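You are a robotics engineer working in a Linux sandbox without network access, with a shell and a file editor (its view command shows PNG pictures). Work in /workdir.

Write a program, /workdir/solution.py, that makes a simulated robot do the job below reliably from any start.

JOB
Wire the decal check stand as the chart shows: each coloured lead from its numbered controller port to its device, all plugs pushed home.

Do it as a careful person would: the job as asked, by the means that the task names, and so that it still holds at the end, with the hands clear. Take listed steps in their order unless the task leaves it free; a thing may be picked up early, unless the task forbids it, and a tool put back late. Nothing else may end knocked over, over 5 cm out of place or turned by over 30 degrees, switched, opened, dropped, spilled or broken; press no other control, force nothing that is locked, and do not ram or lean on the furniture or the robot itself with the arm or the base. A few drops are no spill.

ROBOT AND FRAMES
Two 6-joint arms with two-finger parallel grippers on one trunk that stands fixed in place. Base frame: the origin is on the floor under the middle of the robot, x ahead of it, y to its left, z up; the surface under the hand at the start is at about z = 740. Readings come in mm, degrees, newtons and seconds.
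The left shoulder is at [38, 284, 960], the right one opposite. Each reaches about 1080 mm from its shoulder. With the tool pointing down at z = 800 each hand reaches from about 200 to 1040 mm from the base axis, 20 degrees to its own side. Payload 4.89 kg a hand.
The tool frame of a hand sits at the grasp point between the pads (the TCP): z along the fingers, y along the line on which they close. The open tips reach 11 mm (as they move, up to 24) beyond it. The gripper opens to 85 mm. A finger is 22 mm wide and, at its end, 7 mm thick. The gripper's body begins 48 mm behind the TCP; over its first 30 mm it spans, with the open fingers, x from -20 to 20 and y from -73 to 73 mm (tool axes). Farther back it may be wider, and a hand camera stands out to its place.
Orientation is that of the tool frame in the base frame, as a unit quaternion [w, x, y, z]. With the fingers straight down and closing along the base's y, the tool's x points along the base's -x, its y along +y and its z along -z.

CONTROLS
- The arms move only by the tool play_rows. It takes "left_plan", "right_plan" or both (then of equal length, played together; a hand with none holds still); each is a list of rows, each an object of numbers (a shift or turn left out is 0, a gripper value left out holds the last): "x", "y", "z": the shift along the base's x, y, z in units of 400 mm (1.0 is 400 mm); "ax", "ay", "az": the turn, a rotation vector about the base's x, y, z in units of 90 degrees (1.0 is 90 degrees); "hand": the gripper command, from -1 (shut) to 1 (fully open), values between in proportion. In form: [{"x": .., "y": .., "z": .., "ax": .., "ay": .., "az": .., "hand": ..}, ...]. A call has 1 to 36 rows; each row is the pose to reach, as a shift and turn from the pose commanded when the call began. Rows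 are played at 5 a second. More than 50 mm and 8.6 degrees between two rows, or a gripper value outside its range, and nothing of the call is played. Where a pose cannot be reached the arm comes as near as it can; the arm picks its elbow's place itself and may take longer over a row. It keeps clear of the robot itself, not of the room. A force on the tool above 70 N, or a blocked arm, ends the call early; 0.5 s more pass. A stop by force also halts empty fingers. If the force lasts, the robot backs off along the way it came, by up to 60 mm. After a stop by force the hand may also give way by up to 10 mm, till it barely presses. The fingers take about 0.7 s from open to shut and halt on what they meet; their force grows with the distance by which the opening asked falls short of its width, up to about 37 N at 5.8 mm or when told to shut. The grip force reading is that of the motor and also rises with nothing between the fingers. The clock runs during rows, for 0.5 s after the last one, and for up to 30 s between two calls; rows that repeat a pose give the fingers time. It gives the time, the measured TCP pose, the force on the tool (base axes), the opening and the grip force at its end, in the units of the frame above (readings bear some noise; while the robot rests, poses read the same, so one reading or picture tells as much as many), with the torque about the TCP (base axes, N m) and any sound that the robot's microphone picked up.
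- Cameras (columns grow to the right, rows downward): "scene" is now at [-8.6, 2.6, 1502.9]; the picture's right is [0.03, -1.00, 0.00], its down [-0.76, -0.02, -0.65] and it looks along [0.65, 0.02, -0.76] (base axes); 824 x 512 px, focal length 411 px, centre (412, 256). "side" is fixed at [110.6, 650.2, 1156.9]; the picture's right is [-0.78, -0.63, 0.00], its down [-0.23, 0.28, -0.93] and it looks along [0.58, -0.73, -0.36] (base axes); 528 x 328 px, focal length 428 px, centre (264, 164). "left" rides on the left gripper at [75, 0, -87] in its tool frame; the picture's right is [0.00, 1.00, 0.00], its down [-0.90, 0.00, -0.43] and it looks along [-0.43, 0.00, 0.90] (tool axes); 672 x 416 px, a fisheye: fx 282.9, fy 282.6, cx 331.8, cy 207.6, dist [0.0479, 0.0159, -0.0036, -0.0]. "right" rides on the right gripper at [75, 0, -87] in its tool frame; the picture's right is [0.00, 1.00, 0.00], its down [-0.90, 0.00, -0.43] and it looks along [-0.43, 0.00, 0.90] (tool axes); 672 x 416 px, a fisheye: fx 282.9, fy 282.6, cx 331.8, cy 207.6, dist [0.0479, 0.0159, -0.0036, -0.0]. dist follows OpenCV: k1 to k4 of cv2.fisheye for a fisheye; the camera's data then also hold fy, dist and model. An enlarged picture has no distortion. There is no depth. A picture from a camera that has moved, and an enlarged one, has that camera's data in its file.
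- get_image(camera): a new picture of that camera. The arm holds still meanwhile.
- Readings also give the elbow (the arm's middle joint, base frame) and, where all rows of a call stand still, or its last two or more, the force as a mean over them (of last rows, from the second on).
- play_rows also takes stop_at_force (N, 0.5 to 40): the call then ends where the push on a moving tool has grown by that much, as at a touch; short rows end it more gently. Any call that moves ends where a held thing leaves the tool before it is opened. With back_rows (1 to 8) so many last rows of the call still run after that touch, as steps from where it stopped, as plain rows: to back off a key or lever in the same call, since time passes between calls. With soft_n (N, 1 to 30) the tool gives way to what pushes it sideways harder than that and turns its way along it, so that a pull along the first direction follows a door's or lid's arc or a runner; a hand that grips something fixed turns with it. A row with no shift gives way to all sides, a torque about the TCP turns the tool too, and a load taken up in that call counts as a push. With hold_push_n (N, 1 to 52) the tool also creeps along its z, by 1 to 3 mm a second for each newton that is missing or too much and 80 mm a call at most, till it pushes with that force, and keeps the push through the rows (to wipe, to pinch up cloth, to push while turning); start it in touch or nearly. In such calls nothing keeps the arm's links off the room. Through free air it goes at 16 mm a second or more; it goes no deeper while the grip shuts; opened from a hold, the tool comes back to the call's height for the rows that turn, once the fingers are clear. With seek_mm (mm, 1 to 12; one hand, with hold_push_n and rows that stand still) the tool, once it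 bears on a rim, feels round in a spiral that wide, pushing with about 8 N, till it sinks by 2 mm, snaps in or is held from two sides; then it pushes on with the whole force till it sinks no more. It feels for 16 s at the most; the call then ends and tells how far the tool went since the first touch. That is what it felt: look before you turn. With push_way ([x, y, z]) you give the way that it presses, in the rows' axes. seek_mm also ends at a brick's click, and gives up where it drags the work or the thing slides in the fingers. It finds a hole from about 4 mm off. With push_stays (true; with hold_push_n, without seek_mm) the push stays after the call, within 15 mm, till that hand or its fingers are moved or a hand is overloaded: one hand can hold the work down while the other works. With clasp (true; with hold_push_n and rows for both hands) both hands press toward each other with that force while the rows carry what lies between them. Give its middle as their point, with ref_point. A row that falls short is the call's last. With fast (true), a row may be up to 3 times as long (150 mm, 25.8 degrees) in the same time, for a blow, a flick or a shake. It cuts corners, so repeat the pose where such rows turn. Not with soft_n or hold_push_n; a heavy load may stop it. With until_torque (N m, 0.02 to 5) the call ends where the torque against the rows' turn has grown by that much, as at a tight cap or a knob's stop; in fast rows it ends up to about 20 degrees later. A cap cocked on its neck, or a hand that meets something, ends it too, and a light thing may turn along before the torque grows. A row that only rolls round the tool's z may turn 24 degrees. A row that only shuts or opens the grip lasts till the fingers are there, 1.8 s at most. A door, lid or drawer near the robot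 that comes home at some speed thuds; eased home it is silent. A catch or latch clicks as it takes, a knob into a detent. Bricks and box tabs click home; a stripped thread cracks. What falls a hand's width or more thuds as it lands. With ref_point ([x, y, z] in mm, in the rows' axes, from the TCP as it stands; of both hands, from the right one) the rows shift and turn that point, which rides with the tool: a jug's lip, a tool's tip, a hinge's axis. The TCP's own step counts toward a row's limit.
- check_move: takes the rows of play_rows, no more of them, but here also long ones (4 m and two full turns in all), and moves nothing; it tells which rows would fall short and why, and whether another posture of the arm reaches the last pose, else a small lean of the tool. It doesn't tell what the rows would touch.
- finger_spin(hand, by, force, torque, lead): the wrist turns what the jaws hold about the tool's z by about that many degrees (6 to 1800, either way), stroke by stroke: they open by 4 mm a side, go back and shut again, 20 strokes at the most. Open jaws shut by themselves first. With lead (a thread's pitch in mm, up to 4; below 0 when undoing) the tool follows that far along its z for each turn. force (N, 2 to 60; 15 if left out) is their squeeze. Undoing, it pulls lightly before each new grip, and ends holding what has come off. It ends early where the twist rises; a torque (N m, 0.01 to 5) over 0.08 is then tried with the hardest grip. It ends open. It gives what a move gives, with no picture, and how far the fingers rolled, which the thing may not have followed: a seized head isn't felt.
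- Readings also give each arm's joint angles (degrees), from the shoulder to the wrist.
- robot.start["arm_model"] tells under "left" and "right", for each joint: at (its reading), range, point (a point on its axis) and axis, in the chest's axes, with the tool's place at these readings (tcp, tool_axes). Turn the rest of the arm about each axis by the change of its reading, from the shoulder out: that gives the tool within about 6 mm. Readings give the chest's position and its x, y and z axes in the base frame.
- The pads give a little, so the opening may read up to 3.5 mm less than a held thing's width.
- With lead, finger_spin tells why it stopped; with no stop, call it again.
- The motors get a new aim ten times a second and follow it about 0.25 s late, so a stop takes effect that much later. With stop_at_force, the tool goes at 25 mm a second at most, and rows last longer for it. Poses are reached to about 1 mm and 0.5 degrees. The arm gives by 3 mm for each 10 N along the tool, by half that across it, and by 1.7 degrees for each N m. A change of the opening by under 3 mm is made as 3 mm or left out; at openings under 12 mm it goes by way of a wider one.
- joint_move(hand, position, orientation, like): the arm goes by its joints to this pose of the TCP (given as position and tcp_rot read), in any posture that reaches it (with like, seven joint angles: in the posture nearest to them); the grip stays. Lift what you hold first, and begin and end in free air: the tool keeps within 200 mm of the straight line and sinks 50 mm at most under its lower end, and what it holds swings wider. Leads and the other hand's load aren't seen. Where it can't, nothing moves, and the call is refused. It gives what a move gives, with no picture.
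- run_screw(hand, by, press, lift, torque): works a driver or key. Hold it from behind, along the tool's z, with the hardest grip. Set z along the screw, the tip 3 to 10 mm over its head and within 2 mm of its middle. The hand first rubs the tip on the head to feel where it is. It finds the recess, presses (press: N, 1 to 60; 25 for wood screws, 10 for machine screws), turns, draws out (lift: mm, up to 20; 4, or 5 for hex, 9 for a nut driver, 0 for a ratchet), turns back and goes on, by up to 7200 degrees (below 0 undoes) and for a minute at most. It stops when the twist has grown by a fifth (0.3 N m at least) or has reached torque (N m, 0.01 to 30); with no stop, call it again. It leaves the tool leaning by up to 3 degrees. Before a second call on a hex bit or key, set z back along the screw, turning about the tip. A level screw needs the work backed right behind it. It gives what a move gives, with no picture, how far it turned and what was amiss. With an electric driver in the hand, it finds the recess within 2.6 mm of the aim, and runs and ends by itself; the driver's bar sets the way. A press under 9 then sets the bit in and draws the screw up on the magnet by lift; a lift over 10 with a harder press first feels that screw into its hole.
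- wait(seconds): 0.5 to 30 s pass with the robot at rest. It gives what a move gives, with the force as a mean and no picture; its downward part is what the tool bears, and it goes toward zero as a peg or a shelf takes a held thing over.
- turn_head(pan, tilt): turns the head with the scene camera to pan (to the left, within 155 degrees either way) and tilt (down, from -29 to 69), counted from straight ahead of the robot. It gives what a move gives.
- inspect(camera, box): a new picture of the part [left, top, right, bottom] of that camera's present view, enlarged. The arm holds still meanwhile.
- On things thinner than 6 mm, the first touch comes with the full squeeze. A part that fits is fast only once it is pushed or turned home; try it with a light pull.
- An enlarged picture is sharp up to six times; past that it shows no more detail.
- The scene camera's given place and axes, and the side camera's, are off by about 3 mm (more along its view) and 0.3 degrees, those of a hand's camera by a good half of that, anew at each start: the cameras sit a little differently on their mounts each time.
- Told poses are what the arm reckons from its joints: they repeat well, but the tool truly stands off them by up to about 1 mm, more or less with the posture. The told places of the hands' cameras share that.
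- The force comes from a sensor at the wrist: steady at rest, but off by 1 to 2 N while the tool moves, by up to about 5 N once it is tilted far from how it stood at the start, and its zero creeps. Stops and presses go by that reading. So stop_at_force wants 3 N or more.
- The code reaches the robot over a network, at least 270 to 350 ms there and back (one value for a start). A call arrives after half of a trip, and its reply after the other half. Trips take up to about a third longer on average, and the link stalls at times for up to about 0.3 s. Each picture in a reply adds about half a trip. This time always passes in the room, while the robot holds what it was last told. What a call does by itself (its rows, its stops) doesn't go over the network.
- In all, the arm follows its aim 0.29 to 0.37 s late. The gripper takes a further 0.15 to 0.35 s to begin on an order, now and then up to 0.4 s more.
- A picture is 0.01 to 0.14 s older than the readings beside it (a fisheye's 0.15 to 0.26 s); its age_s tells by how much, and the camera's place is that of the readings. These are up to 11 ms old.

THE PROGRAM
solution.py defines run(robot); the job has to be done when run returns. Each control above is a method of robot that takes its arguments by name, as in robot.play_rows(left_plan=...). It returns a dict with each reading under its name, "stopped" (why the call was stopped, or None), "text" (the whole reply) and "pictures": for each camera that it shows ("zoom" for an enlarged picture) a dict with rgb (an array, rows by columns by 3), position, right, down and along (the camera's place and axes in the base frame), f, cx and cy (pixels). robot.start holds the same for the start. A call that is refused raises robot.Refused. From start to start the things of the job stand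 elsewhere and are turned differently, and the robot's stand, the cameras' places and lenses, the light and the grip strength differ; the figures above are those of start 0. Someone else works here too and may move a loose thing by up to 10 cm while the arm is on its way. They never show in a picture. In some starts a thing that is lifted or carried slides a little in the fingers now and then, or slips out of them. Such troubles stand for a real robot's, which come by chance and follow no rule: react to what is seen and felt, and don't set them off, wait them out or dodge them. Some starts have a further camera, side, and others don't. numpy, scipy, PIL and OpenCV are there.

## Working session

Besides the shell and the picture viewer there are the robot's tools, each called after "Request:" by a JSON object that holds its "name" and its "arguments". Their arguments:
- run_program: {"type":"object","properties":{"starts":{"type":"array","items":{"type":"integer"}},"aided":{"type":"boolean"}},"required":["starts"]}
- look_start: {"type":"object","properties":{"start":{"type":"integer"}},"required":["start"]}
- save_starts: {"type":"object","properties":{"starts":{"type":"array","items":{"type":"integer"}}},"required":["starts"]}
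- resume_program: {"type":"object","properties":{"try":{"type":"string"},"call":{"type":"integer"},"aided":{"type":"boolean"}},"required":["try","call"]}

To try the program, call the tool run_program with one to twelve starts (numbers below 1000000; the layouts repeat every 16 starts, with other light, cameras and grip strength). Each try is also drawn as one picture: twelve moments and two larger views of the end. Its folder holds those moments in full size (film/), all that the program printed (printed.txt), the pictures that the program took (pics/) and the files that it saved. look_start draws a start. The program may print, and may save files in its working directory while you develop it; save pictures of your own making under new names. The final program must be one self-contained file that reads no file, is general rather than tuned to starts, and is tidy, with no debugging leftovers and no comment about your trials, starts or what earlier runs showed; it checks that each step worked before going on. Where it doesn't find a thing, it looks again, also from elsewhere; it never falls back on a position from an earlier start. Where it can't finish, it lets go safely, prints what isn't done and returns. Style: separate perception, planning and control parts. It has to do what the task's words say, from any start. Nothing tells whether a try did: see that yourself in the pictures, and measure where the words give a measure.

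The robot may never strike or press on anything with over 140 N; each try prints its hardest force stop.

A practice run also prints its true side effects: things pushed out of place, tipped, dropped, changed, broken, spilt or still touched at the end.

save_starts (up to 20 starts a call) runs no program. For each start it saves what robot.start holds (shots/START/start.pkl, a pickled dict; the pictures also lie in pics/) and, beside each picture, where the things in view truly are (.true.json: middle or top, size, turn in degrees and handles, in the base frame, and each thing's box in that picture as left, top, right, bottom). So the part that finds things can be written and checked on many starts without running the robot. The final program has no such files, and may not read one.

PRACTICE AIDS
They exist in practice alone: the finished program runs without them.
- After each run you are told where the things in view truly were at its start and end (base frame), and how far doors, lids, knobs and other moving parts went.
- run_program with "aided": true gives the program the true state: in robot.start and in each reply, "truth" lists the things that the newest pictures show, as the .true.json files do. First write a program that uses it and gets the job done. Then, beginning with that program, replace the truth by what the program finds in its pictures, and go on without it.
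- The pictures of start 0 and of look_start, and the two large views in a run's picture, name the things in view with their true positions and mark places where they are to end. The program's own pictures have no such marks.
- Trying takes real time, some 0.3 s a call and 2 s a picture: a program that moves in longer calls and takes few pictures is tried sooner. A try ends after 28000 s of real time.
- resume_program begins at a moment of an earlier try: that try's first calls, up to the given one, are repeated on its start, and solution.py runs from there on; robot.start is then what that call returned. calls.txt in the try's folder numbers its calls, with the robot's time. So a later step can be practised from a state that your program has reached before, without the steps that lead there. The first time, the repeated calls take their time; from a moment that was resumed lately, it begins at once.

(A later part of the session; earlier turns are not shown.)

```bash
cd /workdir; cat src/e_control.py; cat src/f_job.py
```

```text
# ---------------------------------------------------------------------------- control

WIDE_OPEN = 85.0
FREE_STEP, CARRY_STEP, TURN_STEP = 45.0, 20.0, 8.0      # for each row
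MOST_ROWS = 36
GIVE = 0.32                 # of the arm, in mm for each newton


class Setback(Exception):
    """A step did not work; the job looks again and goes on."""


class Body:
    """The robot's arms, grippers and cameras."""

    def __init__(self, robot):
        self.robot = robot
        self.readings = dict(robot.start)
        self.aims = {hand: self.measured(hand) for hand in HANDS}      # as commanded: position, rotation
        self.poses = {hand: Pose(np.zeros(3), 0.0) for hand in HANDS}
        self.camera_errors = {camera: np.zeros(3) for camera in ("scene", *HANDS)}
        self.grip_boxes = {}
        for hand in HANDS:
            self.take_over(hand)
            position, rotation = self.aims[hand]
            corners = block_corners(np.zeros(3), 0, (-45, 50), (-26, 26), (19,))
            self.grip_boxes[hand] = Picture(robot.start["pictures"][hand]).box_round(position + rotation.apply(corners))

    def call(self, name, **arguments):
        try:
            reply = getattr(self.robot, name)(**arguments)
        except self.robot.Refused as refusal:
            raise Setback(f"{name} was refused ({refusal})") from refusal
        self.readings.update(reply)
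        return reply

    def measured(self, hand):
        quaternion = np.roll(self.readings[hand + "_tcp_rot"], -1)
        return np.array(self.readings[hand + "_position"], float), Rotation.from_quat(quaternion)

    def opening(self, hand):
        return self.readings[hand + "_gripper_width"]

    def force(self, hand):
        return np.array(self.readings[hand + "_contact_force"], float)

    def holds(self, hand, width):
        return abs(self.opening(hand) - width) < 1.3

    def take_over(self, hand):
        """Go on from where the hand really is."""
        position, rotation = self.aims[hand] = self.measured(hand)
        yaw = self.poses[hand].yaw
        yaw += wrap(yaw_of(rotation.apply([0, 1, 0])) - 90 - yaw)
        self.poses[hand] = Pose(position, yaw, float(np.degrees(np.arcsin(rotation.apply([0, 0, 1]) @ heading(yaw)))))

    def play(self, paths, opening=None, **options):
        """Play equally long lists of poses, one for each hand named; gives the last reply."""
        length = len(next(iter(paths.values())))
        for first in range(0, length, MOST_ROWS):
            plans = {}
            for hand, path in paths.items():
                position, rotation = self.aims[hand]
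                plans[hand + "_plan"] = rows = []
                for pose in path[first:first + MOST_ROWS]:
                    values = np.r_[(pose.position - position) / 400,
                                   (pose.rotation * rotation.inv()).as_rotvec(degrees=True) / 90]
                    rows.append(dict(zip(("x", "y", "z", "ax", "ay", "az"), map(float, values))))
                    if opening is not None:
                        rows[-1]["hand"] = float(min(2 * opening / WIDE_OPEN - 1, 1))
            reply = self.call("play_rows", **plans, **options)
            for hand, path in paths.items():
                pose = self.poses[hand] = path[:first + MOST_ROWS][-1]
                self.aims[hand] = pose.position, pose.rotation
                if reply["stopped"] or "hold_push_n" in options:
                    self.take_over(hand)
            if reply["stopped"]:
                break
        return reply

    def path(self, hand, goals, step):
        path = [self.poses[hand]]
        for goal in goals:
            start = path[-1]
            count = 1 + int(max(np.linalg.norm(goal.position - start.position) / step,
                                np.hypot(goal.yaw - start.yaw, goal.lean - start.lean) / TURN_STEP))
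            path += [start.towards(goal, k / count) for k in range(1, count + 1)]
        return path[1:]

    def move(self, routes, opening=None, step=FREE_STEP, **options):
        """Take each hand through its list of poses; it is a setback if one doesn't arrive."""
        for tolerance in (2.5, 6.0):
            paths = {hand: self.path(hand, goals, step) for hand, goals in routes.items()}
            length = max(map(len, paths.values())) + 1
            reply = self.play({hand: path + path[-1:] * (length - len(path)) for hand, path in paths.items()},
                              opening, **options)
            if reply["stopped"]:
                raise Setback(reply["stopped"])
            routes = {hand: goals[-1:] for hand, goals in routes.items()
                      if np.linalg.norm(self.measured(hand)[0] - goals[-1].position) > tolerance}
            if not routes:
                return
            for hand in routes:
                log("astray", self.measured(hand)[0] - self.poses[hand].position)
                self.take_over(hand)
        raise Setback("a hand fell short of its goal")

    def feel(self, hand, goals, force, step):
        """Move through poses till something holds the hand back; gives the way that is left."""
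        self.play({hand: self.path(hand, goals, step) + goals[-1:]}, stop_at_force=force)
        return goals[-1].position - self.poses[hand].position

    def set_fingers(self, hand, opening):
        self.play({hand: [self.poses[hand]] * 4}, opening)
        return self.opening(hand)

    def push(self, hand, way, force, **options):
        """Press along `way` and ease off again; tells whether a catch was heard."""
        reply = self.play({hand: [self.poses[hand]] * 10}, hold_push_n=force, push_way=list(map(float, way)), **options)
        if not reply["stopped"]:
            position, rotation = self.aims[hand]
            self.aims[hand] = position - GIVE * self.force(hand), rotation
            self.play({hand: [self.poses[hand]] * 3})
        return any(sound in reply["text"] for sound in ("snap", "click"))

    def look(self, camera, box=None):
        """A picture, or an enlarged part of it, with the camera's known error taken off."""
        if box is None:
            picture = Picture(self.call("get_image", camera=camera)["pictures"][camera])
        else:
            picture = Picture(self.call("inspect", camera=camera, box=box)["pictures"]["zoom"])
        error = self.camera_errors[camera]
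        picture.position += self.measured(camera)[1].apply(error) if camera in HANDS else error
        return picture


# ---------------------------------------------------------------------------- the job

PARKING = {"left": Pose(np.array([520.0, 560.0, 1120.0]), 0.0), "right": Pose(np.array([520.0, -580.0, 1120.0]), 0.0)}
HEAD_TURNS = ((-5, 47), (12, 42), (-22, 52))
TRAVEL_Z = 940.0            # of the TCP, over the stand's boxes and what stands near
HOVER = 85.0                # over a grasp, for the look at the plug
LIFT = 55.0                 # takes a carried plug over those that are plugged in
FIRST_PUSH, LAST_PUSH = 22.0, 28.0
MOST_SLIDE = 4.5            # of a plug's middle behind the TCP; with more, the fingers meet the panel first
NOSE_UP = 3.0               # a push dips the plug's nose by more than this
MOST_ROUNDS = 70


class Job:
    def __init__(self, robot):
        self.body = Body(robot)
        self.stand = None
        self.overview = None
        self.record = Record()

    # ---- getting to know the stand

    def zoom(self, origin, yaw, ahead, aside, heights):
        corners = block_corners(np.array([origin[0], origin[1], 0.0]), yaw, ahead, aside, heights)
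        return self.body.look("scene", self.overview.box_round(corners))

    def read_stand(self):
        """Find the ports with the head, and from the chart the colour that each takes."""
        for pan, tilt in HEAD_TURNS:
            self.body.call("turn_head", pan=pan, tilt=tilt)
            self.overview = self.body.look("scene")
            for near in find_controller(self.overview):
                zooms = [self.zoom(near, 0, (-80, 30), aside, (TABLE_Z, TABLE_Z + BOX_HEIGHT))
                         for aside in ((-170, 170), (130, 470), (-470, -130))]
                stand = find_stand(zooms, near)
                if stand is None:
                    continue
                chart = read_chart(self.zoom(stand.middle, stand.yaw, (140, 260), (-190, 190), (820, 1090)))
                if assign_colours(stand, chart, [read_label(stand, device, zooms) for device in stand.devices]):
                    return stand
        return None

    def survey_pose(self, side, gap):
        rotation = tool_rotation(self.stand.yaw, 30)
        camera = self.stand.at(gap, side, self.stand.middle[2] + 125)
        return Pose(camera - rotation.apply([75, 0, -87]), self.stand.yaw, 30)

    def survey(self):
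        """Measure the ports with each hand's own camera, which is set true by its view of the fingers."""
        body, stand = self.body, self.stand
        views = {hand: [] for hand in HANDS}
        for left, right, gap in ((280, -70, 205), (70, -280, 205), (170, -170, 190), (330, -20, 190), (20, -330, 190)):
            goals = {"left": self.survey_pose(left, gap), "right": self.survey_pose(right, gap)}
            body.move({hand: self.route(hand, goal) for hand, goal in goals.items()}, WIDE_OPEN)
            for hand in HANDS:
                views[hand].append((body.look(hand), *body.measured(hand)))
            if len(views["left"]) < 2:
                continue
            errors = {hand: camera_error(views[hand]) for hand in HANDS}
            places = {hand: locate_ports(stand, [picture.moved(rotation.apply(errors[hand]))
                                                 for picture, _, rotation in views[hand]]) for hand in HANDS}
            if all(found is not None for found in places.values()):
                break
        else:
            return False
        shift = np.mean(list(places.values()), axis=(0, 1)) - np.mean([port.place for port in stand.ports], axis=0)
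        body.camera_errors = {**errors, "scene": shift}
        self.overview = self.overview.moved(shift)
        stand.middle = stand.middle + shift
        stand.yaw = yaw_of(np.mean([found[PORT_COUNT] - found[-1] for found in places.values()], axis=0)) - 90
        for index, port in enumerate(stand.ports):
            port.place = port.place + shift
            port.seen_by = {hand: found[index] for hand, found in places.items()}
        return True

    # ---- moving about

    def route(self, hand, goal):
        """From where the hand is to a pose in free air, keeping high on the way."""
        start, high = self.body.poses[hand], []
        if np.linalg.norm((goal.position - start.position)[:2]) > 250 or min(start.position[2], goal.position[2]) < 820:
            high = [pose.at_height(TRAVEL_Z) for pose in (start, goal) if pose.position[2] < TRAVEL_Z]
        return [within_reach(hand, pose) for pose in (*high, goal)]

    def park(self, but=None):
        routes = {hand: self.route(hand, PARKING[hand]) for hand in HANDS
                  if hand != but and np.linalg.norm(self.body.poses[hand].position - PARKING[hand].position) > 5}
        if routes:
            self.body.move(routes)

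    def hover(self, hand, place, yaw):
        """Hold the open hand over a place on the table, with the other one out of its way."""
        self.park(but=hand)
        pose = pose_of_tips(place + HOVER * UP, wrist_yaw(hand, place, yaw))
        self.body.move({hand: self.route(hand, pose)}, WIDE_OPEN)

    # ---- looking at the leads

    def view_table(self, camera):
        """The table before the stand as the head sees it, or one half of it as a hand does."""
        stand, body = self.stand, self.body
        self.park()
        if camera == "scene":
            picture = self.zoom(stand.middle, stand.yaw, (-320, 0), (-520, 520), (TABLE_Z, TABLE_Z + BOX_HEIGHT))
        else:
            side = 200 if camera == "left" else -200
            body.move({camera: self.route(camera, Pose(stand.at(40, side, TABLE_Z + 330), stand.yaw, 0.0))}, WIDE_OPEN)
            corners = block_corners(stand.at(0, side, TABLE_Z), stand.yaw, (-330, 0), (-290, 290), (0,))
            picture = body.look(camera, body.look(camera).box_round(corners))
        stand.room = stand.room or measure_room(picture, stand)
        sheet = level_sheet(stand.at(0, 0, LYING_Z), stand.yaw, (-stand.room - 20, 10), (-560, 560), 1.0)
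        return picture, TableView(picture, sheet, stand)

    def next_step(self):
        """Look the table over, from elsewhere if need be; gives the view and the best step, or None."""
        stand = self.stand
        for camera in ("scene", *HANDS):
            picture, view = self.view_table(camera)
            if camera == "scene":
                row = TableView(picture, level_sheet(stand.middle, stand.yaw, (-90, 40), (-460, 460), 1.0), stand, -50)
                doubtful = [port for port in stand.ports
                            if port.done and row.match(stand.home(port), (0,), (8, 4)).score < 0.15]
                if not all([self.check_port(port) for port in doubtful]):
                    picture, view = self.view_table(camera)
            step = plan_step(view, self.record)
            if step is not None:
                return view, step
        return None

    def close_look(self, hand, plug, others):
        """Find a plug again from right above it; gives its end and the obstacles round it, or None."""
        for _ in range(3):
            self.hover(hand, plug.place, plug.yaw)
            sheet = level_sheet(plug.place, plug.yaw, (-135, 70), (-85, 85), 0.5)
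            view = TableView(self.body.look(hand), sheet, self.stand)
            plugs = [p for p in view.plugs(plug.colour, plug.kind) if p.score > 0.25]
            if not plugs:
                break
            seen = min(plugs, key=lambda p: np.linalg.norm(p.place - plug.place) - 40 * p.score)
            log("close", seen.place - plug.place, round(wrap(seen.yaw - plug.yaw)), round(seen.score, 2))
            if np.linalg.norm(seen.place - plug.place) < 15 and abs(wrap(seen.yaw - plug.yaw)) < 20:
                end, view.known = LooseEnd(seen, view.cord(seen, 100)), others
                return end, view.obstacles(end)
            plug = seen
        return None

    def look_at_grip(self, hand, held):
        """The held plug as it now sits between the fingers (tool axes)."""
        if not self.body.holds(hand, held.kind.width):
            raise Setback(f"the {held.colour} plug has left the fingers")
        picture = self.body.look(hand, self.body.grip_boxes[hand])
        frame = self.body.measured(hand)
        seen = in_tool(find_held_plug(picture, in_room(held, *frame)), *frame)
        log("held", seen.place - held.place, round(seen.score, 2),
            round(float(np.degrees(np.arcsin(seen.axes[0] @ held.axes[2]))), 1))
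        return seen

    def check_port(self, port):
        """Look at a port from close by, and press its plug home if that stands out; tells whether one is in."""
        stand, hand = self.stand, best_hand(self.stand.home(port).place)
        home = stand.home(port, hand)
        self.hover(hand, home.tail, stand.yaw)
        sheet = level_sheet(home.place, stand.yaw, (-70, 40), (-60, 60), 0.5)
        seen = TableView(self.body.look(hand), sheet, stand, -20).match(home, (0,), (12, 3))
        stands_out = (home.place - seen.place) @ heading(stand.yaw)
        log("check", port.colour, port.name, round(seen.score, 2), round(stands_out, 1))
        port.done = seen.score > 0.2
        if port.done and stands_out > 0.9:
            pose = pose_of_tips(home.place - (stands_out + 3) * heading(stand.yaw) - 4 * UP, stand.yaw)
            self.grip(hand, Grasp(pose, port.kind.width + 9), port.kind.width)
            self.body.push(hand, heading(stand.yaw), LAST_PUSH)
            self.let_go(hand)
        return port.done

    # ---- handling plugs and cords

    def grip(self, hand, grasp, width=None):
        """Go down on a thing and shut the fingers; they have to stop on it, at its width if that is given."""
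        body = self.body
        pose = replace(grasp.pose, yaw=wrist_yaw(hand, grasp.pose.position, grasp.pose.yaw))
        body.move({hand: [within_reach(hand, pose.shifted(60 * UP)), pose.shifted(36 * UP)]}, grasp.opening, step=12)
        if all(body.feel(hand, [pose], 4, pace)[2] < -3 for pace in (4, 1.5)):
            raise Setback("something lies in the fingers' way")
        reached = body.set_fingers(hand, 0)
        log("width", reached)
        if reached < min(grasp.opening, 1) or (width and not body.holds(hand, width)):
            raise Setback(f"the fingers stopped at {reached} mm, which is not what they were to take")

    def let_go(self, hand, height=45.0):
        """Open the fingers and raise them gently; a cord that has caught on them is given slack."""
        body = self.body
        body.set_fingers(hand, body.opening(hand) + 10)
        start = body.poses[hand]
        for more in (10, 20, 30):
            if np.linalg.norm(body.feel(hand, [within_reach(hand, start.shifted(height * UP))], 5, 15)) < 4:
                return
            log("caught", body.force(hand))
            pull = body.force(hand) * [1, 1, 0]
            start = start.shifted(more * pull / (np.linalg.norm(pull) + 1))
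            body.feel(hand, [start.shifted(15 * UP)], 5, 15)
            body.set_fingers(hand, body.opening(hand) + more)
        raise Setback("something hangs on the fingers")

    def lift_over(self, hand, goal, force, lift=LIFT):
        """Bring a held plug to a pose, over the other plugs and clear of the stand; a snag stops it."""
        body, stand = self.body, self.stand
        backed = [pose.shifted(-max(60 - stand.gap(pose.position), 0) * heading(stand.yaw))
                  for pose in (body.poses[hand], goal)]
        high = [within_reach(hand, pose.at_height(LYING_Z + FINGER_REACH + lift)) for pose in backed]
        body.move({hand: [*high, goal]}, step=CARRY_STEP, stop_at_force=force)

    def lay_down(self, hand, pose, lift):
        """Lay a held plug at a pose or, if something holds it back on the way, where it has got to."""
        try:
            self.lift_over(hand, pose.shifted(min(lift, 25) * UP), 10, lift)
        except Setback:
            self.body.feel(hand, [self.body.poses[hand].at_height(pose.position[2])], 4, 4)
            raise
        self.body.feel(hand, [pose], 4, 4)

    def insert(self, hand, held, port):
        """Push a plug home: it has to snap in or be seen all the way in."""
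        body, stand, way, mouth = self.body, self.stand, heading(self.stand.yaw), port.seen_by[hand]
        for seek in (4, 7):
            held = self.look_at_grip(hand, held)
            aim = before = aim_plug(held, mouth - 2.5 * way, stand.yaw, NOSE_UP)
            if abs(aim.rotation.apply(held.axes[0])[2]) > 0.15 or held.place[0] > MOST_SLIDE:
                raise Setback(f"the {held.colour} plug has tipped or slid in the fingers")
            heard = False
            for force, options in ((FIRST_PUSH, {"seek_mm": seek}), (LAST_PUSH, {})):
                body.move({hand: [aim]}, step=5)
                heard |= body.push(hand, way, force, **options)
                held = self.look_at_grip(hand, held)
                tip = in_room(held, *body.measured(hand)).tip
                depth = (tip - mouth) @ way
                log("push", heard, round(depth - held.kind.nose, 1), round(body.poses[hand].lean - aim.lean))
                if depth > held.kind.nose - (2.5 if heard else 0.2) and (heard or force == LAST_PUSH):
                    return
                if depth < 2:
                    break
                aim = aim_plug(held, tip, stand.yaw)
            body.move({hand: [body.poses[hand].shifted(-(max(depth, 0) + 6) * way), before.shifted(-5 * way)]}, step=5)
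        raise Setback(f"the {held.colour} plug didn't go into {port.name}")

    def plug_in(self, hand, plug, port):
        """Carry a gripped plug to its port and push it home; if that fails, it is laid back."""
        body, stand = self.body, self.stand
        taken_at = body.poses[hand]
        held = in_tool(plug, *body.measured(hand))
        held = replace(held, place=held.place * [1, 0, 1], axes=tool_rotation(0, LEAN).as_matrix())
        try:
            self.lift_over(hand, aim_plug(held, port.seen_by[hand] - 8 * heading(stand.yaw), stand.yaw),
                           min(5 + self.record.setbacks[port], 9))
            self.insert(hand, held, port)
        except Setback:
            if body.opening(hand) > 6:
                carried = np.linalg.norm((body.poses[hand].position - taken_at.position)[:2])
                self.lay_down(hand, taken_at, min(carried + 5, LIFT))
            raise
        port.done = True
        self.let_go(hand)

    def lay_aside(self, hand, plug, place):
        """Move a gripped plug to another place on the table, keeping it low."""
        way = (place - plug.place) * [1, 1, 0]
        self.lay_down(hand, self.body.poses[hand].shifted(way), min(np.linalg.norm(way) / 4 + 5, LIFT))
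        self.let_go(hand)

    def slide(self, shift):
        """Take a plug or its cord and draw it along the table, as far as it goes easily."""
        body, place = self.body, shift.grasp.pose.position
        hand = best_hand(place, place + shift.way)
        if body.poses[hand].position[2] > TRAVEL_Z:
            self.hover(hand, place - FINGER_REACH * UP, shift.grasp.pose.yaw)
        self.grip(hand, shift.grasp)
        start = body.poses[hand].shifted((5 if shift.grasp.cord_index else 1.5) * UP)
        raised = [start.shifted(part * shift.way + shift.lift * UP) for part in (0.3, 0.85)]
        short_by = body.feel(hand, [start, *raised, start.shifted(shift.way)], 4, 4)
        log("slid", short_by, body.opening(hand))
        if np.linalg.norm(short_by) > 4:
            stopped = body.poses[hand]
            back = stopped.towards(start, min(0.3, 30 / (np.linalg.norm(stopped.position - start.position) + 1)))
            body.feel(hand, [back.at_height(start.position[2])], 4, 4)
        self.let_go(hand, 150)

    def take_step(self, view, step):
        """Take a plug to its port or its resting place, or first slide it or its lead free."""
        stand, record, end, port = self.stand, self.record, step.end, step.port
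        if step.draw is not None:
            log("DRAW", step.draw.grasp.cord_index, step.draw.grasp.pose.position, step.draw.way, round(step.draw.cost, 1))
            record.draws[port.colour] += 1
            return self.slide(step.draw)
        setbacks, shifts_made = record.setbacks[port], record.shifts[port]
        hand = best_hand(end.plug.place, stand.home(port).place if step.rest is None else step.rest)
        wide = view.obstacles(end)
        record.rests[port] += step.rest is not None
        found = self.close_look(hand, end.plug, view.known) if end.plug.score else None
        if found is None and end.plug.score and setbacks <= shifts_made:
            raise Setback(f"the {port.colour} plug is not where it was")
        end, near = found or (end, wide)
        plug, grasp = end.plug, plan_grasp(stand, near, end.plug)
        log("grasp", grasp.free, round(grasp.cost, 2))
        balked, overdue = setbacks > shifts_made + 1, shifts_made > 2 * setbacks + 2
        if found and (grasp.free and not balked or overdue):
            self.grip(hand, grasp, plug.kind.width)
            return self.plug_in(hand, plug, port) if step.rest is None else self.lay_aside(hand, plug, step.rest)
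        shift = plan_shift(stand, near, wide, end, shifts_made)
        if shift is None:
            raise Setback(f"there is no place to take the {port.colour} lead by")
        log("SHIFT", shift.grasp.cord_index if shift.grasp.opening else "nudge", round((shift.grasp.pose.position - plug.place) @ plug.axes[0]), shift.way,
            round(shift.grasp.cost, 1), round(shift.cost, 1))
        record.shifts[port] += 1
        return self.slide(shift)

    # ---- the whole job

    def get_clear(self):
        """After a setback: let go of all that is held, and raise the hands."""
        for hand in HANDS:
            self.body.take_over(hand)
            if self.body.poses[hand].position[2] < LYING_Z + FINGER_REACH + (LIFT + HOVER) / 2:
                with suppress(Setback):
                    self.let_go(hand, 150)

    def wire(self):
        """Plug in one loose end after the other, till a last look at every port finds nothing amiss."""
        ports = sorted(self.stand.ports, key=lambda port: self.stand.side(port.place))
        for _ in range(MOST_ROUNDS):
            step = None
            try:
                if all(port.done for port in ports) and all([self.check_port(port) for port in ports]):
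                    return
                found = self.next_step()
                if found is None:
                    return
                view, step = found
                log("STEP", step.end.plug.colour, step.port.name, step.end.plug.place, round(step.end.plug.yaw),
                    round(step.end.plug.score, 2), *(() if step.rest is None else ("REST", step.rest - step.end.plug.place, round(step.cost, 1))))
                self.take_step(view, step)
            except Setback as trouble:
                print(f"Trying again: {trouble}.")
                if step is not None:
                    self.record.setbacks[step.port] += 1
                self.get_clear()

    def work(self):
        try:
            self.park()
            self.stand = self.read_stand()
            if self.stand is None or not self.survey():
                raise Setback("the stand's ports or its chart could not be made out")
            log("stand", self.stand.middle, round(self.stand.yaw, 2))
            self.wire()
            missing = [f"{port.colour} at {port.name}" for port in self.stand.ports if not port.done]
            print("Not done: " + ", ".join(missing) + "." if missing else "All leads are plugged in.")
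        except Setback as trouble:
            print(f"No lead is plugged in: {trouble}.")
        with suppress(Setback):
            self.park()


def run(robot):
    Job(robot).work()
```

```bash
cd /workdir; cat src/c_plugs.py; sed -n 195,215p src/d_plan.py; cat dbg.py mk.py mkres.py sl.sh; cat /tmp/res.py
```

```text
# ---------------------------------------------------------------------------- perception: plugs and cords

@dataclass(eq=False)
class Plug:
    colour: str
    kind: Kind
    place: np.ndarray           # the middle of its body
    axes: np.ndarray            # rows: towards its nose, left, up
    score: float = 0.0

    @property
    def yaw(self):
        return yaw_of(self.axes[0])

    @property
    def tip(self):
        return self.place + (BODY_LENGTH / 2 + self.kind.nose) * self.axes[0]

    @property
    def tail(self):
        return self.place - (BODY_LENGTH / 2 + SLEEVE_LENGTH) * self.axes[0]


@lru_cache(maxsize=None)
def plug_parts(kind):
    """The corners of a plug's convex parts (body, sleeve, start of the cord, nose) in its own axes."""
    angles = np.linspace(0, 2 * np.pi, 16, endpoint=False)

    def rings(*sections):
        return np.vstack([np.c_[np.full(16, x), r * np.cos(angles), r * np.sin(angles)] for x, r in sections])

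    end, radius = BODY_LENGTH / 2, BODY_HEIGHT / 2
    if kind.flat:
        ball = rings(*((3 * np.sin(a), 3 * np.cos(a)) for a in np.radians([-90, -60, -30, 0, 30, 60, 90])))
        body = np.vstack([ball + corner for corner in block_corners(
            np.zeros(3), 0, (3 - end, end - 3), (3 - kind.width / 2, kind.width / 2 - 3), (3 - radius, radius - 3))])
    else:
        body = rings((end, radius), (1.7 - end, radius), (0.5 - end, radius - 0.5), (-end, radius - 1.7))
    tail, half = -end - SLEEVE_LENGTH, 6.0 if kind.flat else 2.8
    return (body, rings((-end, 4.5), (tail, 3.0)), rings((tail, CORD_WIDTH / 2), (tail - 20, CORD_WIDTH / 2)),
            block_corners(np.zeros(3), 0, (end, end + kind.nose), (-half, half), (-2.5, 2.5)))


def draw_plug(sheet, eye, plug, with_nose=False):
    """How much of each cell of the sheet the plug covers, as seen from `eye`."""
    fine = 3
    image = np.zeros((sheet.shape[0] * fine, sheet.shape[1] * fine), np.uint8)
    for part in plug_parts(plug.kind)[:None if with_nose else -1]:
        rows, cols = sheet.cell(sheet.behind(plug.place + part @ plug.axes, eye))
        corners = np.round((np.c_[cols, rows] * fine + fine // 2) * 16).astype(np.int32)
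        cv2.fillConvexPoly(image, cv2.convexHull(corners), 255, shift=4)
    return cv2.resize(image, sheet.shape[::-1], interpolation=cv2.INTER_AREA).astype(np.float32) / 255


def match_plug(likeness, sheet, eye, guess, reach, blur):
    """The guess shifted along the sheet, by `reach` (ahead, aside) at most, to where it fits best."""
    normal = np.cross(sheet.first, sheet.second)
    aside = unit(np.cross(normal, guess.axes[0]))
    frame = sheet.behind(guess.place, eye), np.cross(aside, normal), aside
    span = np.array([[-40.0, 30.0], [-20.0, 20.0]])
    inner = Sheet(*frame, *span, sheet.step)
    outer = Sheet(*frame, *(span + np.outer(reach, [-1, 1])), sheet.step)
    shape = draw_plug(inner, eye, guess)
    outline = shape - cv2.GaussianBlur(shape, (0, 0), blur / sheet.step, borderType=cv2.BORDER_REPLICATE)
    patch = sheet.read(likeness, outer.points())
    scores = (cv2.matchTemplate(patch, outline / np.sum(outline * shape), cv2.TM_CCORR)
              * cv2.matchTemplate(patch, shape / shape.sum(), cv2.TM_CCORR))
    row, col = np.unravel_index(scores.argmax(), scores.shape)
    return replace(guess, place=guess.place + outer.point(row, col) - inner.corner, score=float(scores[row, col]))


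@dataclass(eq=False)
class LooseEnd:
    """A plug that isn't plugged in, its half of the cord, and the leads that lie on that."""
    plug: Plug
    cord: np.ndarray
    crossings: list = ()

    def stump(self, length):
        return replace(self, cord=self.cord[:int(length / CORD_STEP)])


class Obstacles:
    """The cells of a level sheet over which something lies or hangs, in layers.

    "all" is everything, "plugs" what the fingers can't stay above, "raised" the fast cords that they could catch.
    """

    def __init__(self, sheet, **layers):
        self.sheet, self.layers = sheet, {name: layer.astype(np.float32) for name, layer in layers.items()}
        self.clearance = cv2.distanceTransform((~layers["all"]).astype(np.uint8), cv2.DIST_L2, 3) * sheet.step

    def area(self, place, yaw, ahead, aside, layer="all"):
        points = level_sheet(place, yaw, ahead, aside, 1.0).points()
        return int(np.sum(self.sheet.read(self.layers[layer], points) > 0.5))

    def distance(self, points):
        return self.sheet.read(self.clearance, points, outside=50.0)


class TableView:
    """The leads in front of the stand as one picture shows them on a level sheet."""

    def __init__(self, picture, sheet, stand, least_gap=-6.0):
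        self.eye, self.sheet, self.stand = picture.position, sheet, stand
        self.known = []         # the loose plugs, whose grey noses can't be told by their colour
        points = sheet.points()
        image = picture.sample(points)
        seen = ndimage.minimum_filter(image.max(2) > 12, 5) & (stand.gap(points) > least_gap)
        image = cv2.GaussianBlur(image, (0, 0), 0.6)
        grey = np.median(image[seen], axis=0) if seen.any() else np.ones(3)
        self.likeness = colour_likeness(image, grey)
        for likeness in self.likeness.values():
            likeness *= seen & (self.wide(likeness) < 0.1)
        tinted = ndimage.maximum_filter(sum(self.likeness.values()), 3) > 0.2
        self.likeness["white"] = self.whiteness(image.mean(2), seen & ~tinted) * (image.mean(2) > 0.85 * grey.mean())
        self.leads = np.minimum(sum(self.likeness.values()), 1)

    def wide(self, image):
        """The image without the bright things that are as narrow as plugs."""
        return cv2.morphologyEx(image, cv2.MORPH_OPEN, np.ones((self.sheet.cells(36),) * 2))

    def whiteness(self, grey, plain):
        """Narrow things that are brighter than the table round them (0..1); `plain` is what has no hue."""
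        stride = self.sheet.cells(4)
        coarse = np.where(ndimage.minimum_filter(plain, self.sheet.cells(5)), grey, 255)[::stride, ::stride]
        table = cv2.resize(ndimage.median_filter(coarse, int(64 / stride / self.sheet.step) | 1), grey.shape[::-1])
        table = np.maximum(table, self.wide(grey))
        expected = np.minimum(0.16 * table, np.maximum(0.6 * (255 - table), 6))
        return np.clip(((grey - table) / (expected + 1e-3) - 0.3) / 0.5, 0, 1) * plain

    def match(self, guess, turns, reach):
        """The best fit near a guess; another lead's cord may lie on a part of the plug."""
        evidence = 0.7 * self.likeness[guess.colour] + 0.3 * self.leads
        return max((match_plug(evidence, self.sheet, self.eye, replace(guess, axes=level_axes(guess.yaw + turn)),
                               reach, 3.0) for turn in turns), key=lambda plug: plug.score)

    def plugs(self, colour, kind):
        """The plugs of one colour, the clearest first."""
        size = self.sheet.cells(11)
        filled = cv2.GaussianBlur(cv2.blur(self.likeness[colour], (size, size)), (0, 0), 2.5 / self.sheet.step)
        found = []
        for _ in range(5):
            row, col = np.unravel_index(filled.argmax(), filled.shape)
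            if filled[row, col] < 0.45:
                break
            cv2.circle(filled, (int(col), int(row)), self.sheet.cells(8), 0, -1)
            guess = Plug(colour, kind, self.sheet.point(row, col), level_axes(0))
            rough = self.match(guess, range(0, 360, 15), (16, 5))
            plug = self.match(rough, [way + turn for way in (0, 180) for turn in range(-12, 13, 3)], (8, 3))
            if plug.score > 0.15 and all(np.linalg.norm(plug.place - other.place) > 11 for other in found):
                found.append(plug)
                filled[ndimage.maximum_filter(draw_plug(self.sheet, self.eye, plug) > 0, 5)] = 0
        return sorted(found, key=lambda plug: -plug.score)

    def follow(self, colour, start, yaw, length, doubt=2.0):
        """The points of a cord on the sheet, from near `start` on, as far as it can be seen."""
        own = cv2.GaussianBlur(self.likeness[colour], (0, 0), 1.0 / self.sheet.step)
        evidence = np.maximum(own, 0.4 * self.leads)
        turns = np.arange(-24.0, 25.0, 6.0)
        offsets = np.arange(-doubt, doubt + 0.5)
        paths = self.sheet.behind(start, self.eye) + offsets[:, None, None] * heading(yaw + 90)
        yaws, scores = np.full(len(offsets), float(yaw)), -0.05 * np.abs(offsets)
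        for _ in range(int(length / CORD_STEP)):
            parents = np.repeat(np.arange(len(yaws)), len(turns))
            scores = (scores[:, None] - 0.25 * (turns / 24) ** 2).ravel()
            yaws = (yaws[:, None] + turns).ravel()
            ends = paths[parents, -1] + CORD_STEP * heading(yaws)
            scores += self.sheet.read(evidence, ends)
            order = np.argsort(-scores)
            states = np.round(np.c_[ends[:, :2], yaws / 12]) @ [1e7, 1e3, 1]
            kept = order[np.sort(np.unique(states[order], return_index=True)[1])[:120]]
            paths = np.concatenate([paths[parents[kept]], ends[kept, None]], axis=1)
            yaws, scores = yaws[kept], scores[kept]
        seen = np.r_[0, np.flatnonzero(self.sheet.read(own, paths[0]) > 0.3)]
        lost = np.flatnonzero(np.diff(seen) * CORD_STEP > 34)
        return paths[0, :seen[lost[0] if len(lost) else -1] + 1]

    def cord(self, plug, length=CORD_LENGTH / 2):
        return self.follow(plug.colour, plug.tail, plug.yaw + 180, length)

    def touches(self, colours, points):
        """At which of the points a lead of one of these colours passes."""
        likeness = sum((self.likeness[colour] for colour in colours), np.zeros(self.sheet.shape))
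        return self.sheet.read(cv2.blur(likeness, (self.sheet.cells(13),) * 2), points) > 0.16

    def on_table(self, cord):
        """Where the points of a traced cord are, if it lies flat."""
        return level_sheet((TABLE_Z + CORD_WIDTH / 2) * UP, 0, (0, 0), (0, 0), 1).behind(cord, self.eye)

    def crossings(self, plug, cord):
        """Where other leads lie on a plug or its cord: (how far behind the plug's tail, their colour)."""
        colour, body = plug.colour, BODY_LENGTH + SLEEVE_LENGTH - 4
        line, marks = np.vstack([plug.tail + body * plug.axes[0], cord]), np.r_[-body, np.arange(len(cord)) * CORD_STEP]
        along = np.arange(marks[0], marks[-1] + 1)
        points = np.stack([np.interp(along, marks, axis) for axis in line.T], axis=-1)
        hidden = self.sheet.read(ndimage.maximum_filter(self.likeness[colour], self.sheet.cells(2)), points) < 0.5
        found = []
        for other in set(COLOURS) - {colour}:
            over = hidden & self.touches([other], points) & (self.sheet.read(self.likeness[other], points) > 0.4)
            found += [(distance, other) for distance in along[over & ~np.r_[over[1:], False]]]
        return sorted(found)

    def hidden_end(self, plug):
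        """A guess at the lead's other end, from where the cord of this plug is last seen; or None."""
        cord = self.cord(plug, CORD_LENGTH)[::-1]
        unseen = CORD_LENGTH - len(cord) * CORD_STEP
        if unseen > CORD_LENGTH / 2:
            return None
        axes = level_axes(yaw_of(cord[0] - cord[6]))
        place = cord[0] + (unseen + SLEEVE_LENGTH + BODY_LENGTH / 2) * axes[0]
        return LooseEnd(replace(plug, place=place, axes=axes, score=0.0), cord[:len(cord) // 2])

    def loose_ends(self):
        """For each colour that has free ports, the loose ends that are seen or guessed."""
        stand, loose = self.stand, {}
        taken = [self.sheet.behind(stand.home(port).place, self.eye) for port in stand.ports if port.done]
        for colour in filter(stand.free, COLOURS):
            free = stand.free(colour)
            plugs = [plug for plug in self.plugs(colour, free[0].kind)
                     if all(np.linalg.norm(place - plug.place) > 20 for place in taken)][:len(free)]
            cords = [self.cord(plug) for plug in plugs]
            ends = [LooseEnd(plug, cord, self.crossings(plug, cord)) for plug, cord in zip(plugs, cords)]
            if len(free) == 1 and not ends:
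                ends += filter(None, [self.hidden_end(stand.home(stand.seated(colour)[0]))])
            if ends:
                loose[colour] = ends
                self.known += plugs
        return loose

    def lines(self, lines, width):
        image = np.zeros(self.sheet.shape, np.uint8)
        cells = [np.round(np.c_[self.sheet.cell(line)[::-1]]).astype(np.int32) for line in lines]
        return cv2.polylines(image, cells, False, 1, self.sheet.cells(width)) > 0

    def obstacles(self, *ends):
        """All that may lie or hang in the fingers' way, but for these ends of one lead."""
        sheet = self.sheet
        plugs = sum(draw_plug(sheet, self.eye, end.plug, True) for end in ends) > 0.5
        mine = self.lines([end.cord for end in ends], 8) | ndimage.maximum_filter(plugs, sheet.cells(5))
        alike = (self.likeness[ends[0].plug.colour] > 0.2) | (self.likeness["white"] > 0.2)
        things = ndimage.binary_opening((self.leads > 0.4) & ~(mine & alike), np.ones((int(2 / sheet.step),) * 2))
        noses = self.lines([[other.place, other.tip - 2 * other.axes[0]] for other in self.known if other.score > 0.25
                            and all(np.linalg.norm(other.place - end.plug.place) > 9 for end in ends)], 4)
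        hanging = things & (sum(self.likeness[c] * bool(self.stand.seated(c)) for c in COLOURS) > 0.3)
        points = sheet.points()
        sag = np.clip((self.stand.gap(points) - 60) / 110, 0, 1)
        disc = cv2.getStructuringElement(cv2.MORPH_ELLIPSE, (sheet.cells(10),) * 2)
        bulky = (cv2.morphologyEx(things.astype(np.uint8), cv2.MORPH_OPEN, disc) > 0) | (noses & ~mine)
        blocked, raised = bulky.copy(), hanging & ndimage.maximum_filter(plugs, 3)
        for height in np.arange(2.0, PORT_HEIGHT + 1, 3.5):
            points[..., 2] = TABLE_Z + height
            mask = things if height < 10 else hanging
            there = sheet.read(mask.astype(np.float32), sheet.behind(points, self.eye)) > 0.5
            blocked |= there & (height <= PORT_HEIGHT - 17 * sag)
            raised |= there & (10 < height) & (np.abs(height - PORT_HEIGHT + 4 + 26 * sag) < 4)
        return Obstacles(sheet, all=blocked, plugs=bulky, raised=raised)


def find_held_plug(picture, guess):
    """The plug between the fingers, by its edges; it may have slid or tipped in their plane."""
    sheet = Sheet(guess.place, guess.axes[0], guess.axes[1], (-56, 46), (-24, 24), 0.25)
    image = cv2.GaussianBlur(picture.sample(sheet.points()), (0, 0), 1.0)
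    if guess.colour == "white":
        strength = np.log(image.mean(2) + 10) / 0.03
    else:
        chroma = np.ptp(image, axis=2) * colour_likeness(image, np.percentile(image, 70, axis=(0, 1)))[guess.colour]
        strength = np.log(chroma + 25) / 0.15
    edges = np.tanh(strength - cv2.GaussianBlur(strength, (0, 0), 0.8 / sheet.step))
    edges[np.abs((sheet.points() - guess.place) @ guess.axes[1]) > guess.kind.width / 2 - 1.5] = 0
    fits = []
    for pitch in np.arange(-30, 31, 1.0):
        axes = Rotation.from_rotvec(-pitch * guess.axes[1], degrees=True).apply(guess.axes)
        plug = match_plug(0.5 + edges / 2, sheet, picture.position, replace(guess, axes=axes), (12, 1), 0.8)
        doubt = (pitch / 60) ** 2 + (np.linalg.norm(plug.place - guess.place) / 25) ** 2
        fits.append((plug.score * (1 - doubt), plug))
    return max(fits, key=lambda fit: fit[0])[1]
def resting_cost(stand, obstacles, colour, places, axes):
    """How badly a plug would lie at these places, pointing along the axes."""
    crowding = sum(np.maximum(room - obstacles.distance(places + ahead * axes), 0)
                   for ahead, room in ((-24, 10), (-3, 26), (22, 12)))
    taut = sum(np.maximum(np.linalg.norm(places - stand.home(port).tail, axis=-1) - CORD_LENGTH + 50, 0)
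               for port in stand.seated(colour))
    return crowding / 6 + (stray(stand, places, axes) + taut) / 10


def laying_costs(view, obstacles, step, earlier, moves):
    """For each move, how badly a plug would then lie while the earlier leads are wired."""
    stand, plug, bend = view.stand, step.end.plug, step.end.cord[-1]
    places, way, home = plug.place + moves, np.linalg.norm(moves, axis=1), stand.home(step.port).place
    cost = (resting_cost(stand, obstacles, plug.colour, places, plug.axes[0])
            + 0.3 * (way > 1) + way / 200 + (way / 170) ** 2 + np.linalg.norm(places - home, axis=1) / 1500
            + np.maximum(np.linalg.norm(plug.place - bend) - 30 - np.linalg.norm(places - bend, axis=1), 0) / 60
            + 50 * (shared_reach(places, plug.place) < 0) + (0.8 if earlier else 20) * (shared_reach(places, home) < 5))
    for colour in earlier:
        cost += np.clip((UNCOVERED - stand.off_cord(colour, places)) / 8, 0, 3.5 if stand.free(colour) else 1)
    for other in (other.place for other in view.known if other.colour != plug.colour):
        part = np.clip((places - bend) @ (other - bend) / (np.sum((places - bend) ** 2, axis=1) + 1), 0, 1)


# ---- development only
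import pickle as _pickle
np.set_printoptions(precision=1, suppress=True, linewidth=250)
_state = {"n": 0, "t": 0.0, "f": None, "pics": []}
def log(*a):
    if _state["f"] is None: _state["f"] = open("log.txt", "a")
    print("%d t%.0f" % (_state["n"], _state["t"]), *a, file=_state["f"], flush=True)
_print = print
def print(*a, **k):
    if "file" not in k: log("PRINT", *a)
    _print(*a, **k)
_call = Body.call
def _logged(self, name, **k):
    r = _call(self, name, **k)
    _state["n"] += 1; _state["t"] = r.get("time", _state["t"])
    extra = [l[:150] for l in r["text"].split("\n") if not l.startswith(("left", "right", "chest", "head", "time", "scene", "zoom"))]
    if name == "play_rows":
        hs = [h for h in HANDS if h + "_plan" in k]
        log("  .", len(k[hs[0] + "_plan"]), *[(r[h + "_position"], r[h + "_contact_force"], r[h + "_gripper_width"]) for h in hs], *extra)
    if name in ("get_image", "inspect"):
        _state["pics"].append((_state["n"], k, {h: (self.readings[h + "_position"], self.readings[h + "_tcp_rot"]) for h in HANDS}, dict(self.camera_errors), r.get("truth")))
        _pickle.dump(_state["pics"], open("pics.pkl", "wb"))
    return r
Body.call = _logged
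_run = run
def run(robot):
    job = Job(robot)
    try:
        job.work()
    finally:
        if job.stand: _pickle.dump(dict(middle=job.stand.middle, yaw=job.stand.yaw, ports=[(p.name, p.kind.name, p.place, p.seen_by, p.colour) for p in job.stand.ports]), open("stand.pkl", "wb"))
import glob,sys,re
src=''.join(open(f).read() for f in sorted(glob.glob('/workdir/src/*.py')))
if 'final' in sys.argv:
    import ast
    lines=src.split('\n'); drop=set()
    for n in ast.walk(ast.parse(src)):
        if isinstance(n,ast.Expr) and isinstance(n.value,ast.Call) and getattr(n.value.func,'id','')=='log':
            drop|=set(range(n.lineno-1,n.end_lineno))
    src='\n'.join(l for i,l in enumerate(lines) if i not in drop)
else:
    src+=open('/workdir/dbg.py').read()
    for a in sys.argv[1:]: src+=open(a).read()
compile(src,'solution.py','exec')
open('/workdir/solution.py','w').write(src)
# mkres.py run rounds notdone(comma: index in ports) -> /tmp/res.py, a harness for resume_program
import pickle,sys,numpy as np
run=sys.argv[1]
s=pickle.load(open(f'runs/{run}/stand.pkl','rb')); p=pickle.load(open(f'runs/{run}/pics.pkl','rb'))
L=lambda v:[float(x) for x in v]
ports=[(n,k,L(pl),{h:L(v) for h,v in sb.items()},c) for n,k,pl,sb,c in s['ports']]
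errs={k:L(v) for k,v in p[-1][3].items()}
boxes={q[1]['camera']:q[1]['box'] for q in p[::-1] if q[1].get('camera') in ('left','right') and 'box' in q[1] and q[1]['box'][2]-q[1]['box'][0]<160}
open('/tmp/res.py','w').write(f'''
def run(robot):
    global MOST_ROUNDS
    MOST_ROUNDS={sys.argv[2]}
    b=Body.__new__(Body); b.robot=robot; b.readings=dict(robot.wait(seconds=0.5))
    b.aims={{h:b.measured(h) for h in HANDS}}; b.poses={{h:Pose(np.zeros(3),0.0) for h in HANDS}}
    b.camera_errors={{k:np.array(v) for k,v in {errs}.items()}}; b.grip_boxes={boxes}
    for h in HANDS: b.take_over(h)
    job=Job.__new__(Job); job.body=b; job.record=Record()
    ports=[Port(n,[q for q in KINDS if q.name==k][0],np.array(pl),{{h:np.array(v) for h,v in sb.items()}},c,i not in [{sys.argv[3]}]) for i,(n,k,pl,sb,c) in enumerate({ports})]
    job.stand=Stand(np.array({L(s['middle'])}),{s['yaw']},ports[:6],ports[6:])
    job.overview=b.look("scene")
    job.wire()
''')
print([(i,q[0],q[4]) for i,q in enumerate(ports)],boxes)
# short log: sl.sh run
bash lg.sh $1 400 | sed -E 's/\|[0-9]* ?close [^|]*//g; s/\|h [^|]*//g; s/\|width[^|]*//g; s/\|grasp True[^|]*//; s/\|push True[^|]*/|ok/; s/\|check.*//; s/\[[^]]*\]//g; s/ +/ /g; s/stopped in row.*/STOP/; s/the fingers stopped at/w/' | cut -c1-95 | tr '\n' ';'; echo

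def run(robot):
    global MOST_ROUNDS
    MOST_ROUNDS=1
    b=Body.__new__(Body); b.robot=robot; b.readings=dict(robot.wait(seconds=0.5))
    b.aims={h:b.measured(h) for h in HANDS}; b.poses={h:Pose(np.zeros(3),0.0) for h in HANDS}
    b.camera_errors={k:np.array(v) for k,v in {'left': [-1.2000000000000002, 3.0, -1.8000000000000003], 'right': [-2.0, -0.8000000000000002, -0.8000000000000002], 'scene': [1.0788727441381525, -5.739096679296651, -0.008499467101614755]}.items()}; b.grip_boxes={'right': [264, 148, 399, 322], 'left': [267, 151, 401, 323]}
    for h in HANDS: b.take_over(h)
    job=Job.__new__(Job); job.body=b; job.record=Record()
    ports=[Port(n,[q for q in KINDS if q.name==k][0],np.array(pl),{h:np.array(v) for h,v in sb.items()},c,i not in [8,0,3,9]) for i,(n,k,pl,sb,c) in enumerate([('controller port 1', 'jack', [584.8569534430999, -20.39958764977466, 769.9915005328984], {'left': [585.0133992886884, -20.51416304165572, 770.5066995798511], 'right': [584.8703828459383, -19.719237517372164, 769.4763014859452]}, 'yellow'), ('controller port 2', 'flat', [584.7210062162184, -60.27807012313808, 769.9915005328984], {'left': [584.9241086693213, -60.33830315750152, 770.5066995798511], 'right': [584.8427922802665, -59.77368640925247, 769.4763014859452]}, 'blue'), ('controller port 3', 'flat', [584.6570520891264, -100.09307913048376, 769.9915005328984], {'left': [584.8348241361832, -100.15972877947307, 770.5066995798511], 'right': [584.8151876147185, -99.84860471747886, 769.4763014859452]}, 'white'), ('controller port 4', 'barrel', [584.6545110856629, -139.90831765291017, 769.9915005328984], {'left': [584.7455256168068, -139.98739234578284, 770.5066995798511], 'right': [584.7875454120891, -139.97801727292438, 769.4763014859452]}, 'orange'), ('controller port 5', 'jack',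 [584.5385187590888, -179.74497602276568, 769.9915005328984], {'left': [584.6558959732031, -179.96273926028982, 770.5066995798511], 'right': [584.7600665277207, -179.8703334595404, 769.4763014859452]}, 'green'), ('controller port 6', 'barrel', [584.4621209325683, -219.52785592979785, 769.9915005328984], {'left': [584.5665623900843, -219.80604146143418, 770.5066995798511], 'right': [584.732515070325, -219.8680071312353, 769.4763014859452]}, 'red'), ('device 1 from the left', 'jack', [585.6590462503144, 264.11294770841874, 769.9915005328984], {'left': [585.6519527966857, 264.28444799036924, 770.5066995798511], 'right': [585.0673414428937, 266.2143003971946, 769.4763014859452]}, 'yellow'), ('device 2 from the left', 'flat', [585.5199412434293, 169.13042550339304, 769.9915005328984], {'left': [585.4387495990284, 169.1945709480551, 770.5066995798511], 'right': [585.0015800517305, 170.7455697900195, 769.4763014859452]}, 'white'), ('device 3 from the left', 'flat', [585.3058507849677, 74.33473540446751, 769.9915005328984], {'left': [585.2260849956159, 74.34491009894657, 770.5066995798511], 'right': [584.9359478852994, 75.46444046286146, 769.4763014859452]}, 'blue'), ('device 4 from the left', 'barrel', [584.6011562940408, -314.0848250778397, 769.9915005328984], {'left': [584.3545493703505, -314.3650921669658, 770.5066995798511], 'right': [584.6670608044235, -314.8908703628417, 769.4763014859452]}, 'orange'), ('device 5 from the left', 'jack', [584.3670818574855, -408.4926831943186, 769.9915005328984], {'left': [584.1427166123829, -408.84374506710367, 770.5066995798511], 'right': [584.6016792273141, -409.80820804862736, 769.4763014859452]}, 'green'), ('device 6 from the left', 'barrel', [584.2087058366862, -502.77908318443775, 769.9915005328984], {'left': [583.9311568013613, -503.2006620279069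, 770.5066995798511], 'right': [584.5362641729448, -504.7741461584336, 769.4763014859452]}, 'red')])]
    job.stand=Stand(np.array([584.6483604209608, -119.99198108481168, 769.9915005328984]),-0.08386412714489211,ports[:6],ports[6:])
    job.overview=b.look("scene")
    trial(job)
def trial(job):
    body=job.body; hand="left"
    variants=[(11,16,7,1),(13.5,18,4,-1),(13.5,16,10,1),(15,20,0,-1)]
    for h,go,up,sign in variants+[None and 0 or (0,0,0,0)]:
        picture,view=job.view_table("scene"); plug=view.loose_ends()["blue"][0].plug
        hand=best_hand(plug.place)
        end,near=job.close_look(hand,plug,view.known); plug=end.plug
        job.grip(hand,plan_grasp(job.stand,near,plug))
        _print("width",body.opening(hand),body.poses[hand].position)
        if body.opening(hand)>16 or not go: break
        start,aside=body.poses[hand].at_height(TABLE_Z+FINGER_REACH+h-0.7),sign*plug.axes[1]
        body.set_fingers(hand,26)
        body.feel(hand,[start,start.shifted(6*aside),start.shifted((6+go*0.6)*aside+0.6*up*UP)],4,3)
        body.look(hand,body.grip_boxes[hand])
        body.feel(hand,[start.shifted((6+go)*aside+up*UP)],4,3)
        body.look(hand,body.grip_boxes[hand])
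        job.let_go(hand)
    job.let_go(hand)
```

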